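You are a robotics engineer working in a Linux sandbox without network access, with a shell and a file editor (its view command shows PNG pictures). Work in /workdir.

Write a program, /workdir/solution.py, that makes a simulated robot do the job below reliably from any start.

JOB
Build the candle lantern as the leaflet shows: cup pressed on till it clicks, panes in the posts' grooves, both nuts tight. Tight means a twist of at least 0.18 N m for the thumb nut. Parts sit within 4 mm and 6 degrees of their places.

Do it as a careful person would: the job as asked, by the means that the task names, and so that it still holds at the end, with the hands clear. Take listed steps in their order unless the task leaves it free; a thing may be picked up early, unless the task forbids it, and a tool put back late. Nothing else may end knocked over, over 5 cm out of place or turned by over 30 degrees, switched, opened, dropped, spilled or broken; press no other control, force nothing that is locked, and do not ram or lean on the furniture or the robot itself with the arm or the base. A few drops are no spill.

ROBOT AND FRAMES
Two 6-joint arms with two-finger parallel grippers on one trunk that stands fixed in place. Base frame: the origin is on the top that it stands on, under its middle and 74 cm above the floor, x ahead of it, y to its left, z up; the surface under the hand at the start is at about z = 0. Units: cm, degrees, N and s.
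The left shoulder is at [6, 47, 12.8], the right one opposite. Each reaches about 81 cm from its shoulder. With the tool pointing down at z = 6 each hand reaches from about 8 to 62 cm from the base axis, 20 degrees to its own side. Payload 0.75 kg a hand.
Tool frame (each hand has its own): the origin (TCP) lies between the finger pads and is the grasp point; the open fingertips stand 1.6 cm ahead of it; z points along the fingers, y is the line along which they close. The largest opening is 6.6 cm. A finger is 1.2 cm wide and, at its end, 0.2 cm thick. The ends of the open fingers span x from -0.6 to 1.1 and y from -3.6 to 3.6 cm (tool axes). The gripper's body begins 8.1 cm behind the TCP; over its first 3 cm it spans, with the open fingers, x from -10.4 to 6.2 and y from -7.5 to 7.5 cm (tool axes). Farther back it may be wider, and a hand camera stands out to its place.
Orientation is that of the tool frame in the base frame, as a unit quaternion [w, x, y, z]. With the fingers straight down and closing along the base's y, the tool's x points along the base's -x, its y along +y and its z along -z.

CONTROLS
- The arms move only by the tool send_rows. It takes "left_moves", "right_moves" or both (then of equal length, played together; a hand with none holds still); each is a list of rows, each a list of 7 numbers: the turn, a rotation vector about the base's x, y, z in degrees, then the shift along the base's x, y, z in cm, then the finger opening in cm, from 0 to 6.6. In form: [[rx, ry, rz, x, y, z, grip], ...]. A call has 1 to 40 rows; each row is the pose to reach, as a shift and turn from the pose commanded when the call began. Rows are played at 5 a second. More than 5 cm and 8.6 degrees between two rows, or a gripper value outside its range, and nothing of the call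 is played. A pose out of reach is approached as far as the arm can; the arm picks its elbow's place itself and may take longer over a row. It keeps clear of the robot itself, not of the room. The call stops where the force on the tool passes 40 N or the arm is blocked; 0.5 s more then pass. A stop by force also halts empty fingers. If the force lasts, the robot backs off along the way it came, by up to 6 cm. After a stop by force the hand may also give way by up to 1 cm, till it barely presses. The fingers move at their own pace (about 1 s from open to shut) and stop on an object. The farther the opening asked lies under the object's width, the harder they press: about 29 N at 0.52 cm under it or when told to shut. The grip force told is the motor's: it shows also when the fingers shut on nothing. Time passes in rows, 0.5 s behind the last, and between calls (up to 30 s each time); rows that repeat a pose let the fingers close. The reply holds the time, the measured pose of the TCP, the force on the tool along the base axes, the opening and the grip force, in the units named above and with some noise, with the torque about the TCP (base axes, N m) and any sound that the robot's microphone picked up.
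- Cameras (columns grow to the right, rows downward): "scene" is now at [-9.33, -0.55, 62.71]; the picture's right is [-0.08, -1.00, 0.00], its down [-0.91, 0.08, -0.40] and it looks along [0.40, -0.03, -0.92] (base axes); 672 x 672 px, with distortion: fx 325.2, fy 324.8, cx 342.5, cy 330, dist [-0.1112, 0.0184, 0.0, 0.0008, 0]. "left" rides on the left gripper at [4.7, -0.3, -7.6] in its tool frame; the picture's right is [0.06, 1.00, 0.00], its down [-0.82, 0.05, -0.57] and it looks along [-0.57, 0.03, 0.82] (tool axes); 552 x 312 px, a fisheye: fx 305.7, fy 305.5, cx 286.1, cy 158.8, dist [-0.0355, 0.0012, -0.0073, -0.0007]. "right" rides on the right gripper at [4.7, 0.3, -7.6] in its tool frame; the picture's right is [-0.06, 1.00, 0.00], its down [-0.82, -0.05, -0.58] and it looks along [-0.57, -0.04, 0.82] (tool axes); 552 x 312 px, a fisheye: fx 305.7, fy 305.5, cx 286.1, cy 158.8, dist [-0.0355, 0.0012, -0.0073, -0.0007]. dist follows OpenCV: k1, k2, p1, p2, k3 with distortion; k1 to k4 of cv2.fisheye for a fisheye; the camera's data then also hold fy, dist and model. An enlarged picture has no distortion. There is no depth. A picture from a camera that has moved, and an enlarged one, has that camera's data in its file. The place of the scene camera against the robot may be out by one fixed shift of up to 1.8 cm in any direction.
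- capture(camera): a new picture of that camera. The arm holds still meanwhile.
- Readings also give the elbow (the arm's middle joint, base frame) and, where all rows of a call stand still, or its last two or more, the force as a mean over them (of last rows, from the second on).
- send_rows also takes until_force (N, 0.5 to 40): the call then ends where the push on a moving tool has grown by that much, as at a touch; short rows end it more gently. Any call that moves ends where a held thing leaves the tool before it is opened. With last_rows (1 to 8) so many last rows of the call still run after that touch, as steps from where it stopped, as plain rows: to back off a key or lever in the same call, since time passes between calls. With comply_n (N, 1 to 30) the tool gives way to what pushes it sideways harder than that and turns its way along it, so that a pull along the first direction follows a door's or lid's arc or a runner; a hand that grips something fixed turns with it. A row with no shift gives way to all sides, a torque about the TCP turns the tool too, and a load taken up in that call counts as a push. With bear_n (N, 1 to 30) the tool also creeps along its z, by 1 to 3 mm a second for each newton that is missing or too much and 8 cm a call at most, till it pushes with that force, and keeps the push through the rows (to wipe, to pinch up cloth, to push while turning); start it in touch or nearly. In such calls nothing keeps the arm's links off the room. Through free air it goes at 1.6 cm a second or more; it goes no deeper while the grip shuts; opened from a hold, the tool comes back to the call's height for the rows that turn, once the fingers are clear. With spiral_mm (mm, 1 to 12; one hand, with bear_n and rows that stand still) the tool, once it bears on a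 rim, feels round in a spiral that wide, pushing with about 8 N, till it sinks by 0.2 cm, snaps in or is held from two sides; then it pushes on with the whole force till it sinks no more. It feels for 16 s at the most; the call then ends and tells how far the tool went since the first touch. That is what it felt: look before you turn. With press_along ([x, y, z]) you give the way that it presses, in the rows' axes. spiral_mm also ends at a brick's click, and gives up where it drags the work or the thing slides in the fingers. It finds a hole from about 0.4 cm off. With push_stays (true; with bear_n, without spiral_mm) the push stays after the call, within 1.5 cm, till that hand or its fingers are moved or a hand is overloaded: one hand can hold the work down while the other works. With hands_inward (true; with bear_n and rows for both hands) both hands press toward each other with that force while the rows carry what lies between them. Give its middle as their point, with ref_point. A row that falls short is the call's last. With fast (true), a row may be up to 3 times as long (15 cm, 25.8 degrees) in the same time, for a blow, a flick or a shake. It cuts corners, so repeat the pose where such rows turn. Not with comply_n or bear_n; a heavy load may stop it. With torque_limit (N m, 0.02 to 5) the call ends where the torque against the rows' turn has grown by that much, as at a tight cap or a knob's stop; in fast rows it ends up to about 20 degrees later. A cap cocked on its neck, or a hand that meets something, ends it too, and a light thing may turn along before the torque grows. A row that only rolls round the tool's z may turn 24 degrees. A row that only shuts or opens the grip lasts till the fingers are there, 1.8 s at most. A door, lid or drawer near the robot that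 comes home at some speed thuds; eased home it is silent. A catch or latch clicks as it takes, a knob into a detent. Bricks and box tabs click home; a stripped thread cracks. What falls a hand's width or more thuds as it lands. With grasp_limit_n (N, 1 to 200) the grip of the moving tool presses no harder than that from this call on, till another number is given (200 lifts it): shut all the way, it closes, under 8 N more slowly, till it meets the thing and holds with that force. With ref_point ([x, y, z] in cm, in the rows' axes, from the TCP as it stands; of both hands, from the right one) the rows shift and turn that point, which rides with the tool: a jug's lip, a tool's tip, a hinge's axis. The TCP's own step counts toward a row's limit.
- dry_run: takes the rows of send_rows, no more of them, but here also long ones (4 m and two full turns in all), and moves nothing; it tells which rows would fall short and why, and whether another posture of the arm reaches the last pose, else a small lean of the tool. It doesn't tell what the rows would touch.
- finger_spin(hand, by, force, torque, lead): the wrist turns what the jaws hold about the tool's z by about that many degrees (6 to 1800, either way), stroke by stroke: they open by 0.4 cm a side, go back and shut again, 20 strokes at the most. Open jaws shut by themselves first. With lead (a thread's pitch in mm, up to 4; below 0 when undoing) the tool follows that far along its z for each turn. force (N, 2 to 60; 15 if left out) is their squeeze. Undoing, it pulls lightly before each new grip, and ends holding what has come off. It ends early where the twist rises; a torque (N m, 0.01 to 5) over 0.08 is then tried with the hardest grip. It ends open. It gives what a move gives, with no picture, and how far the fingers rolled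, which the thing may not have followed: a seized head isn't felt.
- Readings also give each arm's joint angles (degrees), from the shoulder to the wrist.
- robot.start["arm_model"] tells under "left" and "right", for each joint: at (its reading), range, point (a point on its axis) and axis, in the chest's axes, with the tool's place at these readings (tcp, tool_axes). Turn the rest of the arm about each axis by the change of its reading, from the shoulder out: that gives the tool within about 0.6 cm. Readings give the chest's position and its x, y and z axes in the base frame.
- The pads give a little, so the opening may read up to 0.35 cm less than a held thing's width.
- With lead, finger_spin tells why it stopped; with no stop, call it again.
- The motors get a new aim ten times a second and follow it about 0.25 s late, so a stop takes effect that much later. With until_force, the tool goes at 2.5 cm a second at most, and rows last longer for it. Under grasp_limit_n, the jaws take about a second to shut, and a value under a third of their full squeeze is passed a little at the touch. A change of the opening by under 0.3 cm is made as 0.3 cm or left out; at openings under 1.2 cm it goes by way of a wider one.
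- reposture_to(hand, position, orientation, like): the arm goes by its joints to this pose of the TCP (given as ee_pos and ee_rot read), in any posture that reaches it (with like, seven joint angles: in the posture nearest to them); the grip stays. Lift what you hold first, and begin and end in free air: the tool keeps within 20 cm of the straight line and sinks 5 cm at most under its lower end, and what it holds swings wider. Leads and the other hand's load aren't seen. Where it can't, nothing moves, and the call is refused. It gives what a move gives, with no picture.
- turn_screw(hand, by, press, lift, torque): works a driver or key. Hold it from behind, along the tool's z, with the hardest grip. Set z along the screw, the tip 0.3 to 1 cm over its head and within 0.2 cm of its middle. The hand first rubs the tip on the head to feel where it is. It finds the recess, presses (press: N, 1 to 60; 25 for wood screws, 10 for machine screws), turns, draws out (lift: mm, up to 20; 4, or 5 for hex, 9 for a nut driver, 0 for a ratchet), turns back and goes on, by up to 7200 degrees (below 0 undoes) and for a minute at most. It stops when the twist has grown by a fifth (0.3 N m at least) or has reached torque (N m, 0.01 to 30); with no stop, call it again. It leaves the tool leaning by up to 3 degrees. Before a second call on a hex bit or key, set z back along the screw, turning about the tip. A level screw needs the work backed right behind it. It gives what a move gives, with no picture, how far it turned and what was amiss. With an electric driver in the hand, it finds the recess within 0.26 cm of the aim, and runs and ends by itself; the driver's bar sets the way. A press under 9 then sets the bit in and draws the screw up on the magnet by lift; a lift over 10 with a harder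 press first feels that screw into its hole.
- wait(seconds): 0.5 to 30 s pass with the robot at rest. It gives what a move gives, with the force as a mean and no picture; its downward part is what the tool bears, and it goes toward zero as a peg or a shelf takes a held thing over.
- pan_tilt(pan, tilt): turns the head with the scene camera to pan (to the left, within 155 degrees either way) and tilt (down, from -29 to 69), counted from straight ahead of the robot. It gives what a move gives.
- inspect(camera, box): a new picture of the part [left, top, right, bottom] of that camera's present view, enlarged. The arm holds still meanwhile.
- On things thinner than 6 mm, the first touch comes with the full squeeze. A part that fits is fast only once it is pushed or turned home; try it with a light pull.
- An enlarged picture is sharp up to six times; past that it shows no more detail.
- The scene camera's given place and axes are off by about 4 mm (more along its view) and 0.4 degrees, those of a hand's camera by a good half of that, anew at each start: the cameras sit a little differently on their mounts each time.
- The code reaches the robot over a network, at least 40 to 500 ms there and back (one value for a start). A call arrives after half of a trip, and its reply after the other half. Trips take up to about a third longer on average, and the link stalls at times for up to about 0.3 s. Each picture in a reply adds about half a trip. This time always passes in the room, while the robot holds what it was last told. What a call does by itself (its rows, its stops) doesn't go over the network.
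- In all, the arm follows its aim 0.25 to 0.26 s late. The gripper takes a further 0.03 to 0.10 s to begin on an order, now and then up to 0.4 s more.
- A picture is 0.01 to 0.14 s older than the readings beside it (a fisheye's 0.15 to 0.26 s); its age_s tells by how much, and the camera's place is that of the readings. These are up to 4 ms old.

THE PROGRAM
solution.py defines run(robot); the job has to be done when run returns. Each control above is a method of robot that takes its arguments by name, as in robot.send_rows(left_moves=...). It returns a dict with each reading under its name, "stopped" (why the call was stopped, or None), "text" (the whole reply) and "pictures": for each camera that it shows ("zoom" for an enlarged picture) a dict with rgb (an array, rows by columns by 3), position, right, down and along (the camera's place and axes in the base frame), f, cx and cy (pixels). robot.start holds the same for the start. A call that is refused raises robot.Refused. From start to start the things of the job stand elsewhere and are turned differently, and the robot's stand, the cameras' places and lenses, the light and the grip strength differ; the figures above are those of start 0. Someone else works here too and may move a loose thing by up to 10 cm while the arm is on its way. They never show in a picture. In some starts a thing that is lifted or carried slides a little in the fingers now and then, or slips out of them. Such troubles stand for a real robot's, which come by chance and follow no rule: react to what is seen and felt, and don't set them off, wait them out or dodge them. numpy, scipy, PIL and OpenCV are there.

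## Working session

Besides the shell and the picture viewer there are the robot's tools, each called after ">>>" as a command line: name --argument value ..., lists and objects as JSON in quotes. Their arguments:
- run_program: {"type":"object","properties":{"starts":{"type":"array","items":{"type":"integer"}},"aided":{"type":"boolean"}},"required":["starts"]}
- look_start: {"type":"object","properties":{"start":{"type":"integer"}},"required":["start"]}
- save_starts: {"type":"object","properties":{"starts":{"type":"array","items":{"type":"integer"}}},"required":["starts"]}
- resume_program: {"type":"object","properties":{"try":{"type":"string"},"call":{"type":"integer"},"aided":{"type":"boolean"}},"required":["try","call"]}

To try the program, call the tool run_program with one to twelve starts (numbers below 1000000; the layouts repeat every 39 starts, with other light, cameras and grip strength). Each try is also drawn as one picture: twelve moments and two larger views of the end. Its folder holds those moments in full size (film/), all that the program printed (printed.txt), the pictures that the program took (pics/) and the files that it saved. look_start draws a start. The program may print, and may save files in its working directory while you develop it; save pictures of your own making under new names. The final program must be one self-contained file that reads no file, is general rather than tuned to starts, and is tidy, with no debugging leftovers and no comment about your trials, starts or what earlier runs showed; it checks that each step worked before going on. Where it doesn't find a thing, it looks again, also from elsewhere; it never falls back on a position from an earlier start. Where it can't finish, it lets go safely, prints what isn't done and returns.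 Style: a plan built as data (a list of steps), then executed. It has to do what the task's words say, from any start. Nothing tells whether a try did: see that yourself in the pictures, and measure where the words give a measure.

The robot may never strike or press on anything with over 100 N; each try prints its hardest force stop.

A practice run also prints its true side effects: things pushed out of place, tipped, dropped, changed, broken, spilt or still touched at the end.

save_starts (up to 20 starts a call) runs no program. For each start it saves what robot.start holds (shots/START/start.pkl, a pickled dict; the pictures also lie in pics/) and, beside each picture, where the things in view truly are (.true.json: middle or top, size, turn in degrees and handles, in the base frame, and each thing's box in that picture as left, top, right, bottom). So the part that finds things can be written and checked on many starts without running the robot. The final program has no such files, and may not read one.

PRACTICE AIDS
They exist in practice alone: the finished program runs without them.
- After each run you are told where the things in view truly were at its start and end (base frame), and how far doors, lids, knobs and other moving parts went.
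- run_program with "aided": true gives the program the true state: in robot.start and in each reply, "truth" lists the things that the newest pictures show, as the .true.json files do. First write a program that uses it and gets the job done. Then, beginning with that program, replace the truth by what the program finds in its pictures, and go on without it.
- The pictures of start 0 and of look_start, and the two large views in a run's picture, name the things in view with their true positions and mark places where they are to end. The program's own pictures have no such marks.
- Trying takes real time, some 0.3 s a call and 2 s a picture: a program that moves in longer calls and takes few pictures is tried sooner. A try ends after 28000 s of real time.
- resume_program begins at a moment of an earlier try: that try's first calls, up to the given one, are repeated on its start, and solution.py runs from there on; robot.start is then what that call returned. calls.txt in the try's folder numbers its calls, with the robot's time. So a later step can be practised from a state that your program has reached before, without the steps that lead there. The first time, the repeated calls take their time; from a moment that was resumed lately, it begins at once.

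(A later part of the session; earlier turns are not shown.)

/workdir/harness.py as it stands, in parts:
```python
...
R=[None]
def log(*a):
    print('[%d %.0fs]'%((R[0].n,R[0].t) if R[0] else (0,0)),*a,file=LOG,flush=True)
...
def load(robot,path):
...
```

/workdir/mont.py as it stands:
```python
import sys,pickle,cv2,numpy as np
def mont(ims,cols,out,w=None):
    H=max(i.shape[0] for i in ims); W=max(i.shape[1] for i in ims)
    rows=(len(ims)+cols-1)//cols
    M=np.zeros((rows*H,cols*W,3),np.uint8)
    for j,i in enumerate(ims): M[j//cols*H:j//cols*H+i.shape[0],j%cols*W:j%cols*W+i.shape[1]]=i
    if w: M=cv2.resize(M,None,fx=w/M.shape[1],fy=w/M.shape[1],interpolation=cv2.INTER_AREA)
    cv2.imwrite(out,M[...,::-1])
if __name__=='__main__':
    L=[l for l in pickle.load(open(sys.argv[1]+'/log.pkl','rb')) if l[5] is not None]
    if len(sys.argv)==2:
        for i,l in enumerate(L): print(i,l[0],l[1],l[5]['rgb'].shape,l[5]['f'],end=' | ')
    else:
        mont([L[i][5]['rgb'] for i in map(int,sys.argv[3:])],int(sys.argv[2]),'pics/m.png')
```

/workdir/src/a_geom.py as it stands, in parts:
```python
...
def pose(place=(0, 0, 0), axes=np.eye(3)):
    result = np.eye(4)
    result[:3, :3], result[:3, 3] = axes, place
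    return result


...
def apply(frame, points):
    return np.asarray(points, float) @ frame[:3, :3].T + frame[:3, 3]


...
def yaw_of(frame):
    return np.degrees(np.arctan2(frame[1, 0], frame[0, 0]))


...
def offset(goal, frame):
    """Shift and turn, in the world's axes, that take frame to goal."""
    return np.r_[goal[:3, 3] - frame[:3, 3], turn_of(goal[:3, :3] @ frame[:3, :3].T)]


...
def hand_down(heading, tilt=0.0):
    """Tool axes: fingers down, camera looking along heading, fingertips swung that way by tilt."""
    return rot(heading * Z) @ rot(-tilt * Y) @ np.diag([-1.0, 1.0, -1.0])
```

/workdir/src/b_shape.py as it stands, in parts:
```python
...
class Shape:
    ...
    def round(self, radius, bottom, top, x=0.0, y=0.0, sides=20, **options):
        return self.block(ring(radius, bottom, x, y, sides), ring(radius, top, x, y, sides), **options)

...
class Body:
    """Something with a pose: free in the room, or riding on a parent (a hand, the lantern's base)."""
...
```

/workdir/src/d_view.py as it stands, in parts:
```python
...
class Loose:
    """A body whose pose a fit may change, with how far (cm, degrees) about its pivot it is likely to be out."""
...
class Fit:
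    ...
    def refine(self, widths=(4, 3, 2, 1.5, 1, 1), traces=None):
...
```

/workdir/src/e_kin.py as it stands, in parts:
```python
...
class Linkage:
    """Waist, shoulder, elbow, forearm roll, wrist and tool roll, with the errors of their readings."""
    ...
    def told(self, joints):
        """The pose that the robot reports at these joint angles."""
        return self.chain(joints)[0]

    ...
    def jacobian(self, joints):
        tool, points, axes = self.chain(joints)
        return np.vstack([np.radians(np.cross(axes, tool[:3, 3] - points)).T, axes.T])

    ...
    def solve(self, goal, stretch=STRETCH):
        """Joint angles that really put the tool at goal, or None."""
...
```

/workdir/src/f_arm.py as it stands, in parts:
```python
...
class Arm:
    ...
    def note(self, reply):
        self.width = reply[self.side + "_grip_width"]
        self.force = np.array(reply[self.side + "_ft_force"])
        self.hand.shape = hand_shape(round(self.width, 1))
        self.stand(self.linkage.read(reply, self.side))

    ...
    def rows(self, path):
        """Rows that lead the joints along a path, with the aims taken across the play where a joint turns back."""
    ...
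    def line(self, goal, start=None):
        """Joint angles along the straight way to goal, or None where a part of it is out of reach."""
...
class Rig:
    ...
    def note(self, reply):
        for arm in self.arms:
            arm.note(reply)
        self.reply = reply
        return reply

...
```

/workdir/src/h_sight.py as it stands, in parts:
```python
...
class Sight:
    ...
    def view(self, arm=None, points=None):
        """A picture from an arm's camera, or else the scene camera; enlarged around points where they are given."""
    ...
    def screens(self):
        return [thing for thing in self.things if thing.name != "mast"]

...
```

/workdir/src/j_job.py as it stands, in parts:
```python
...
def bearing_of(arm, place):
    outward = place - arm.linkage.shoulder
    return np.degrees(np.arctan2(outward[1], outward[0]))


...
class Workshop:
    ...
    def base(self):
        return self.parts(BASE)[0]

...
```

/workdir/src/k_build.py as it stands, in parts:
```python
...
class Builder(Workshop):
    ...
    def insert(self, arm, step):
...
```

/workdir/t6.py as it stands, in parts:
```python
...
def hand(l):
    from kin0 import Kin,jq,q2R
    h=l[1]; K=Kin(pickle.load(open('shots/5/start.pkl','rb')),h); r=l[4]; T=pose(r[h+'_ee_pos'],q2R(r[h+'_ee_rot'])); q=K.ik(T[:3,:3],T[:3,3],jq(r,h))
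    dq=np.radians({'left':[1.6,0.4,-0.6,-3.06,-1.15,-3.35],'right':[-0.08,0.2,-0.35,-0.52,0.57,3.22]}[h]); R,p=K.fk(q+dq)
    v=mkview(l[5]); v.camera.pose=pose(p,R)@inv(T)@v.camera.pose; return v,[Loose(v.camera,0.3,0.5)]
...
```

```bash
cd /workdir && cat > solution.py <<'EOF'
import sys; sys.path.insert(0,'/workdir')
from harness import *
def run(robot):
    shop=load(robot,'016_start5/state_35.pkl'); rig=shop.rig; arm=rig.right; robot=rig.robot; arm.excess=0; S=shop.sight; base=shop.base
    b=bearing_of(arm,base.place); R=rot(b*Z); rad,tan=R[:,0],R[:,1]
    g=pose(base.place-9*rad+[0,0,16],hand_down(b)); shop.go(arm,arm.linkage.solve(g))
    tip=np.array([-5,0,14.]); cam=Body('h',None,arm.hand.pose)
    def look():
        v=S.view(arm); h=arm.hand.pose
        f=Fit([v],[base],[Loose(arm.hand,0.15,0.3)],S.screens()).refine((3,2,1.5,1,1,1)); seen=arm.hand.pose; arm.hand.pose=h
        return R.T@apply(seen,tip),R.T@apply(h,tip),yaw_of(seen),arm.joints
    def seq(tag,rows,n,k):
        out=[look()]
        for i in range(n):
            rig.note(robot.send_rows(right_moves=[[*r,6.6] for r in rows+rows[-1:]*2])); out.append(look())
        s=np.array([o[0] for o in out]); r=np.array([o[1] for o in out])
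        log(tag,'\n seen',np.round(np.diff(s[:,k]),3).tolist(),'\n read',np.round(np.diff(r[:,k]),3).tolist(),'\n seen-read std',np.round((s-r).std(0),3).tolist(),'\n yaw',np.diff([o[2] for o in out]))
    def step(v,roll=0): return [0,0,roll,*v.tolist()]
    seq('pre',[step(0.3*tan)],2,1)
    seq('plain tan',[step(0.03*tan)],12,1)
    seq('dither tan',[step(0.03*tan),step(0.03*tan,1.0),step(0.03*tan)],12,1)
    seq('pre',[step(0.3*rad)],2,0)
    seq('plain rad',[step(0.03*rad)],12,0)
    seq('dither rad',[step(0.03*rad),step(0.03*rad,1.0),step(0.03*rad)],12,0)
EOF
```

```text
(no output)
```

>>> resume_program --try "016_start5" --call 35

```text
start 5: the program ran to its end; ended at 150 s after 111 calls; force stops 0; side effects: lantern base is still touched; picture: runs/021_start5/film.png
truly, at the start (base frame, cm): lantern base middle [31.1, -0.7, 9.5], turned -163.0 degrees; beeswax candle middle [14.0, -1.1, 3.5], turned 154.0 degrees; corner post middle [42.5, 30.4, 8.5], turned -90.0 degrees; glass pane middle [40.5, -24.4, 7.0], turned 0.0 degrees; corner post middle [42.5, 24.8, 8.5], turned 0.0 degrees; glass pane middle [40.5, -29.4, 7.0], turned 0.0 degrees; corner post middle [42.5, 19.2, 8.5], turned -90.0 degrees; glass pane middle [40.5, -34.6, 7.0], turned 0.0 degrees; corner post middle [42.5, 13.6, 8.5], turned 180.0 degrees; glass pane middle [40.5, -39.4, 7.0], turned 0.0 degrees; top frame middle [13.7, 26.9, 0.8], turned -157.0 degrees; copper hood middle [24.9, -26.6, 2.8], turned 123.0 degrees; strap handle middle [29.8, -45.3, 3.8], turned -92.0 degrees; candle cup middle [12.7, -19.2, 1.7], turned 74.0 degrees; thumb nut middle [24.4, -13.4, 0.8], turned 17.0 degrees; thumb nut middle [43.1, -49.9, 0.8], turned 27.0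 degrees
truly, at the end (base frame, cm): lantern base middle [31.1, -0.5, 9.5], turned -164.0 degrees; beeswax candle middle [14.0, -1.1, 3.5], turned 154.0 degrees; corner post middle [42.5, 30.4, 8.5], turned -90.0 degrees; glass pane middle [40.5, -24.4, 7.0], turned 0.0 degrees; corner post middle [42.5, 24.8, 8.5], turned 0.0 degrees; glass pane middle [40.5, -29.4, 7.0], turned 0.0 degrees; corner post middle [42.5, 19.2, 8.5], turned -90.0 degrees; glass pane middle [40.5, -34.6, 7.0], turned 0.0 degrees; corner post middle [42.5, 13.6, 8.5], turned 180.0 degrees; glass pane middle [40.5, -39.4, 7.0], turned 0.0 degrees; top frame middle [13.7, 26.9, 0.8], turned -157.0 degrees; copper hood middle [24.9, -26.6, 2.8], turned 123.0 degrees; strap handle middle [29.8, -45.3, 3.8], turned -92.0 degrees; candle cup middle [12.7, -19.2, 1.7], turned 74.0 degrees; thumb nut middle [24.4, -13.4, 0.8], turned 17.0 degrees; thumb nut middle [43.1, -49.9, 0.8], turned 27.0 degrees
```

```bash
cd /workdir && cat runs/021_start5/log.txt | cut -c1-200
```

```text
[41 76s] pre 
 seen [0.178, 0.243] 
 read [0.199, 0.262] 
 seen-read std [0.01, 0.016, 0.007] 
 yaw [ 0.12 -0.06]
[66 92s] plain tan 
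 seen [0.003, 0.003, 0.101, 0.004, 0.003, 0.039, 0.006, 0.003, 0.095, 0.004, 0.005, 0.038] 
 read [-0.004, 0.001, 0.108, 0.005, -0.001, 0.049, -0.003, -0.009, 0.119, -0.0, 0.009, 0.042] 
 seen-read std [0.013, 0.008, 0.012] 
 yaw [-0.01  0.01 -0.    0.01 -0.    0.   -0.01  0.    0.03  0.01  0.    0.02]
[91 112s] dither tan 
 seen [0.032, 0.093, 0.012, 0.05, 0.058, 0.013, 0.043, 0.046, 0.015, 0.036, 0.047, 0.051] 
 read [-0.011, 0.12, 0.014, 0.025, 0.061, 0.018, 0.033, 0.077, -0.005, 0.058, 0.046, 0.042] 
 seen-read std [0.015, 0.014, 0.009] 
 yaw [ 0.02  0.1   0.08 -0.08  0.04  0.09 -0.02  0.02 -0.3   0.31  0.02  0.02]
[96 114s] pre 
 seen [0.248, 0.228] 
 read [0.211, 0.243] 
 seen-read std [0.015, 0.016, 0.014] 
 yaw [-0.47 -0.02]
[121 130s] plain rad 
 seen [0.015, 0.107, 0.019, 0.09, 0.019, 0.014, 0.01, 0.105, 0.017, -0.002, 0.015, 0.011] 
 read [0.016, 0.11, 0.017, 0.077, 0.027, 0.012, 0.015, 0.1, 0.015, -0.004, 0.017, 0.015] 
 seen-read std [0.005, 0.011, 0.014] 
 yaw [ 0.02  0.01 -0.   -0.   -0.   -0.01  0.01  0.01  0.01 -0.02  0.03  0.06]
[146 150s] dither rad 
 seen [0.016, 0.02, 0.004, 0.011, 0.001, 0.058, -0.022, -0.008, 0.013, 0.008, 0.011, 0.043] 
 read [0.014, 0.019, 0.009, 0.023, 0.033, 0.086, 0.027, 0.015, 0.019, 0.024, 0.019, 0.078] 
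 seen-read std [0.076, 0.045, 0.019] 
 yaw [ 0.29  0.04 -0.   -0.01  0.23  0.32  0.12 -0.1   0.1  -0.1   0.08  0.15]
```

```bash
cd /workdir && cat > solution.py <<'EOF'
import sys; sys.path.insert(0,'/workdir')
from harness import *
def run(robot):
    shop=load(robot,'016_start5/state_35.pkl'); rig=shop.rig; arm=rig.right; robot=rig.robot; arm.excess=0; K=arm.linkage
    rng=np.random.default_rng(1); L=[]
    for place in((20,5,12),(12,-8,28)):
        b=bearing_of(arm,np.array(place)); g=pose(np.array(place)+[-8,0,0],hand_down(b)); q0=K.solve(g); shop.go(arm,q0); c0=arm.aim.copy()
        for dither in(0,1):
            for k in range(45):
                c=c0+0.6*(arm.aim-c0)+rng.normal(0,1,6)*[.45,.9,.7,.4,.4,.5]
                row=lambda c:[*np.roll(offset(K.told(c),K.told(arm.aim)),3).tolist(),6.6]
                rows=[row(c)]+([row(c+[0,0,0,0,0,1.2]),row(c)] if dither else [row(c)]*2)+[row(c)]*2
                r=rig.note(robot.send_rows(right_moves=rows)); arm.aim=c; L.append((place,dither,c,arm.joints,r['t'],r['right_ft_force'],r['right_moment']))
    pickle.dump(L,open('log.pkl','wb'))
EOF
cat > t12.py <<'EOF'
from dev import *
L=pickle.load(open(sorted(glob.glob('runs/*'))[-1]+'/log.pkl','rb'))
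ims=[]
for s in range(4):
    l=L[45*s:45*s+45]; C=np.array([a[2] for a in l]); Q=np.array([a[3] for a in l])
    x=(C[1:]-Q[:-1]); y=np.diff(Q,axis=0); print(l[0][:2],Q.mean(0))
    for j in range(6):
        best=min(((np.sqrt(np.mean((y[:,j]-(x[:,j]-np.clip(x[:,j],c-h,c+h)*(1-k)-k*c))**2)),c,h,k) for c in np.arange(-1.2,1,0.02) for h in np.arange(0,1,0.02) for k in (0,0.05,0.1,0.2)))
        print('  joint',j,'rms %.3f centre %.2f half %.2f creep %.2f'%best)
        im=np.full((220,220,3),255,np.uint8); cv2.line(im,(0,110),(220,110),(180,180,180)); cv2.line(im,(110,0),(110,220),(180,180,180))
        k=45 if j in(1,2) else 85
        for a,b in zip(x[:,j],y[:,j]): cv2.circle(im,(int(110+k*a),int(110-k*b)),2,(200,0,0),-1)
        ims.append(im)
mont(ims,6,'pics/m.png')
EOF
```

```text
(no output)
```

>>> resume_program --try "016_start5" --call 35

```text
start 5: the program ran to its end; ended at 361 s after 182 calls; force stops 0; side effects: none; picture: runs/022_start5/film.png
truly, at the start (base frame, cm): lantern base middle [31.1, -0.7, 9.5], turned -163.0 degrees; beeswax candle middle [14.0, -1.1, 3.5], turned 154.0 degrees; corner post middle [42.5, 30.4, 8.5], turned -90.0 degrees; glass pane middle [40.5, -24.4, 7.0], turned 0.0 degrees; corner post middle [42.5, 24.8, 8.5], turned 0.0 degrees; glass pane middle [40.5, -29.4, 7.0], turned 0.0 degrees; corner post middle [42.5, 19.2, 8.5], turned -90.0 degrees; glass pane middle [40.5, -34.6, 7.0], turned 0.0 degrees; corner post middle [42.5, 13.6, 8.5], turned 180.0 degrees; glass pane middle [40.5, -39.4, 7.0], turned 0.0 degrees; top frame middle [13.7, 26.9, 0.8], turned -157.0 degrees; copper hood middle [24.9, -26.6, 2.8], turned 123.0 degrees; strap handle middle [29.8, -45.3, 3.8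], turned -92.0 degrees; candle cup middle [12.7, -19.2, 1.7], turned 74.0 degrees; thumb nut middle [24.4, -13.4, 0.8], turned 17.0 degrees; thumb nut middle [43.1, -49.9, 0.8], turned 27.0 degrees
truly, at the end (base frame, cm): lantern base middle [31.1, -0.7, 9.5], turned -163.0 degrees; beeswax candle middle [14.0, -1.1, 3.5], turned 154.0 degrees; corner post middle [42.5, 30.4, 8.5], turned -90.0 degrees; glass pane middle [40.5, -24.4, 7.0], turned 0.0 degrees; corner post middle [42.5, 24.8, 8.5], turned 0.0 degrees; glass pane middle [40.5, -29.4, 7.0], turned 0.0 degrees; corner post middle [42.5, 19.2, 8.5], turned -90.0 degrees; glass pane middle [40.5, -34.6, 7.0], turned 0.0 degrees; corner post middle [42.5, 13.6, 8.5], turned 180.0 degrees; top frame middle [13.7, 26.9, 0.8], turned -157.0 degrees; copper hood middle [24.9, -26.6, 2.8], turned 123.0 degrees; strap handle middle [29.8, -45.3, 3.8], turned -92.0 degrees; candle cup middle [12.7, -19.2, 1.7], turned 74.0 degrees; thumb nut middle [24.4, -13.4, 0.8], turned 17.0 degrees
```

```bash
cd /workdir && python t12.py
```

```text
((20, 5, 12), 0) [83.2  36.89 57.19  0.6  85.75  5.26]
  joint 0 rms 0.062 centre -0.08 half 0.20 creep 0.20
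  joint 1 rms 0.103 centre -0.26 half 0.98 creep 0.10
  joint 2 rms 0.274 centre -1.20 half 0.52 creep 0.20
  joint 3 rms 0.098 centre -0.04 half 0.24 creep 0.20
  joint 4 rms 0.199 centre 0.74 half 0.40 creep 0.20
  joint 5 rms 0.124 centre -0.12 half 0.20 creep 0.10
((20, 5, 12), 1) [83.29 37.93 57.25  0.54 85.88  5.62]
  joint 0 rms 0.065 centre -0.10 half 0.14 creep 0.10
  joint 1 rms 0.084 centre -0.36 half 0.92 creep 0.05
  joint 2 rms 0.235 centre -1.20 half 0.28 creep 0.20
  joint 3 rms 0.098 centre 0.04 half 0.10 creep 0.00
  joint 4 rms 0.196 centre 0.82 half 0.10 creep 0.10
  joint 5 rms 0.147 centre -0.36 half 0.02 creep 0.20
((12, -8, 28), 0) [ 92.4    5.69  70.24   0.96 101.34   7.88]
  joint 0 rms 0.092 centre -0.10 half 0.16 creep 0.00
  joint 1 rms 0.123 centre -0.36 half 0.72 creep 0.10
  joint 2 rms 0.196 centre -0.20 half 0.34 creep 0.10
  joint 3 rms 0.121 centre 0.00 half 0.14 creep 0.05
  joint 4 rms 0.197 centre 0.16 half 0.28 creep 0.20
  joint 5 rms 0.161 centre -0.18 half 0.20 creep 0.20
((12, -8, 28), 1) [ 92.84   5.89  70.39   0.52 101.49   8.63]
  joint 0 rms 0.079 centre -0.16 half 0.16 creep 0.20
  joint 1 rms 0.106 centre -0.40 half 0.74 creep 0.20
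  joint 2 rms 0.128 centre -0.20 half 0.34 creep 0.20
  joint 3 rms 0.099 centre 0.02 half 0.06 creep 0.10
  joint 4 rms 0.120 centre 0.24 half 0.10 creep 0.20
  joint 5 rms 0.156 centre -0.44 half 0.00 creep 0.10
```

View /workdir/pics/m.png

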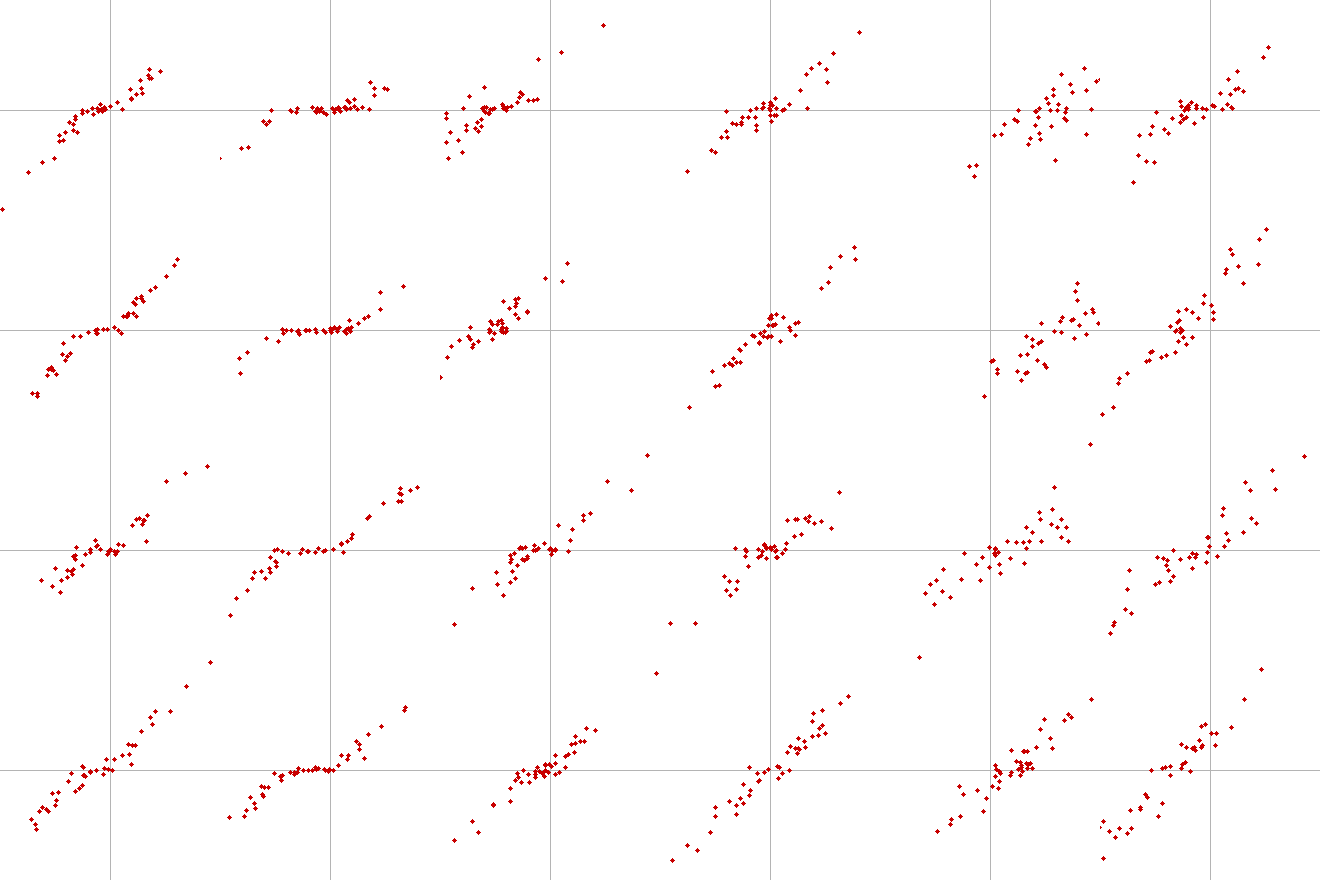

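```bash
cd /workdir && cat > t12.py <<'EOF'
from dev import *
from scipy.optimize import least_squares
L=pickle.load(open('runs/022_start5/log.pkl','rb'))
st=pickle.load(open('shots/5/start.pkl','rb')); K=Linkage(st,'right')
for s in range(4):
    l=L[45*s:45*s+45]; C=np.array([a[2] for a in l]); Q=np.array([a[3] for a in l])
    x=(C[1:]-Q[:-1]); y=np.diff(Q,axis=0); print(l[0][:2],Q.mean(0))
    dC=np.diff(C,axis=0)
    R=[];P=[]
    for j in range(6):
        f=lambda p:y[:,j]-(x[:,j]-np.clip(x[:,j],p[0]-abs(p[1]),p[0]+abs(p[1]))*(1-0.08)-0.08*p[0])
        r=least_squares(f,[np.median(x[:,j]),[.2,.8,.4,.2,.3,.2][j]]); R.append(r.fun); P.append(r.x)
    R=np.array(R).T; print(np.array(P).T, R.std(0))
    J=K.jacobian(Q.mean(0)); W=rot(Q[0,0]*Z).T; E=R@J.T; E=np.c_[E[:,:3]@W.T,E[:,3:]@W.T]
    print(' cart rad,tan,z, rx ry rz',E.std(0))
    print(' corr 1,2,4',np.corrcoef(R[:,[1,2,4]].T)[np.triu_indices(3,1)], 'autocorr',[round(np.corrcoef(R[1:,j],R[:-1,j])[0,1],2) for j in range(6)])
    A=np.linalg.lstsq(np.c_[dC,np.ones(len(dC))],R,rcond=None)[0]; print(' regress on step\n',A[:6].T,(R-np.c_[dC,np.ones(len(dC))]@A).std(0))
EOF
python t12.py
```

```text
((20, 5, 12), 0) [83.2  36.89 57.19  0.6  85.75  5.26]
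[[-0.07 -0.26 -1.27 -0.04  0.73 -0.13]
 [ 0.17  0.98  0.44  0.21  0.33  0.2 ]] [0.06 0.1  0.27 0.1  0.2  0.12]
 cart rad,tan,z, rx ry rz [0.08 0.05 0.15 0.1  0.24 0.12]
 corr 1,2,4 [-0.28  0.38 -0.63] autocorr [np.float64(-0.1), np.float64(0.16), np.float64(0.36), np.float64(-0.16), np.float64(0.14), np.float64(-0.08)]
 regress on step
 [[ 0.    0.    0.    0.07  0.02  0.02]
 [ 0.12  0.03  0.02 -0.04 -0.01 -0.02]
 [-0.12  0.05  0.11  0.03  0.16 -0.02]
 [ 0.03  0.01 -0.   -0.03 -0.02 -0.01]
 [ 0.11 -0.04 -0.03  0.    0.07  0.01]
 [ 0.07  0.01 -0.01  0.04  0.03  0.02]] [0.05 0.09 0.25 0.1  0.19 0.12]
((20, 5, 12), 1) [83.29 37.93 57.25  0.54 85.88  5.62]
[[-0.09 -0.35 -1.38  0.05  0.82 -0.37]
 [ 0.13  0.96  0.25  0.11  0.1   0.01]] [0.06 0.08 0.2  0.1  0.2  0.15]
 cart rad,tan,z, rx ry rz [0.06 0.05 0.11 0.1  0.21 0.16]
 corr 1,2,4 [-0.27  0.63 -0.67] autocorr [np.float64(0.0), np.float64(-0.06), np.float64(0.46), np.float64(-0.25), np.float64(0.36), np.float64(0.01)]
 regress on step
 [[ 0.02 -0.    0.    0.04 -0.01  0.02]
 [ 0.01  0.01  0.04  0.05  0.03 -0.02]
 [-0.03  0.05 -0.02 -0.03  0.09 -0.07]
 [-0.04  0.01 -0.    0.03  0.   -0.02]
 [ 0.02 -0.03  0.08  0.14 -0.06  0.05]
 [ 0.03  0.01  0.02  0.01 -0.03  0.01]] [0.06 0.07 0.18 0.09 0.18 0.15]
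((12, -8, 28), 0) [ 92.4    5.69  70.24   0.96 101.34   7.88]
[[-0.11 -0.35 -0.21 -0.01  0.17 -0.17]
 [ 0.17  0.7   0.32  0.15  0.23  0.16]] [0.09 0.12 0.2  0.12 0.2  0.16]
 cart rad,tan,z, rx ry rz [0.05 0.05 0.09 0.12 0.19 0.15]
 corr 1,2,4 [-0.53  0.52 -0.74] autocorr [np.float64(0.02), np.float64(0.02), np.float64(0.18), np.float64(0.0), np.float64(-0.06), np.float64(0.15)]
 regress on step
 [[ 0.02 -0.02  0.    0.05  0.02  0.02]
 [-0.06 -0.02  0.01 -0.01 -0.09 -0.  ]
 [ 0.04  0.06 -0.   -0.02  0.03  0.06]
 [-0.04  0.02 -0.   -0.05 -0.01 -0.03]
 [-0.07 -0.06 -0.01 -0.05 -0.05 -0.03]
 [ 0.12 -0.07  0.    0.12  0.05 -0.02]] [0.08 0.11 0.18 0.11 0.18 0.14]
((12, -8, 28), 1) [ 92.84   5.89  70.39   0.52 101.49   8.63]
[[-0.15 -0.41 -0.2   0.02  0.23 -0.43]
 [ 0.13  0.63  0.28  0.06  0.09  0.01]] [0.08 0.11 0.13 0.1  0.12 0.16]
 cart rad,tan,z, rx ry rz [0.04 0.05 0.08 0.1  0.16 0.15]
 corr 1,2,4 [-0.4   0.5  -0.59] autocorr [np.float64(0.24), np.float64(0.11), np.float64(0.0), np.float64(0.05), np.float64(-0.01), np.float64(-0.17)]
 regress on step
 [[ 0.02 -0.01  0.04 -0.01 -0.01 -0.02]
 [-0.01 -0.01 -0.    0.02 -0.02 -0.04]
 [ 0.01  0.03 -0.01 -0.05  0.05  0.01]
 [ 0.01 -0.    0.    0.04  0.01 -0.07]
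 [-0.03 -0.02 -0.01  0.07 -0.02 -0.01]
 [ 0.1  -0.01 -0.06  0.08 -0.12 -0.07]] [0.07 0.1  0.12 0.09 0.11 0.13]
```

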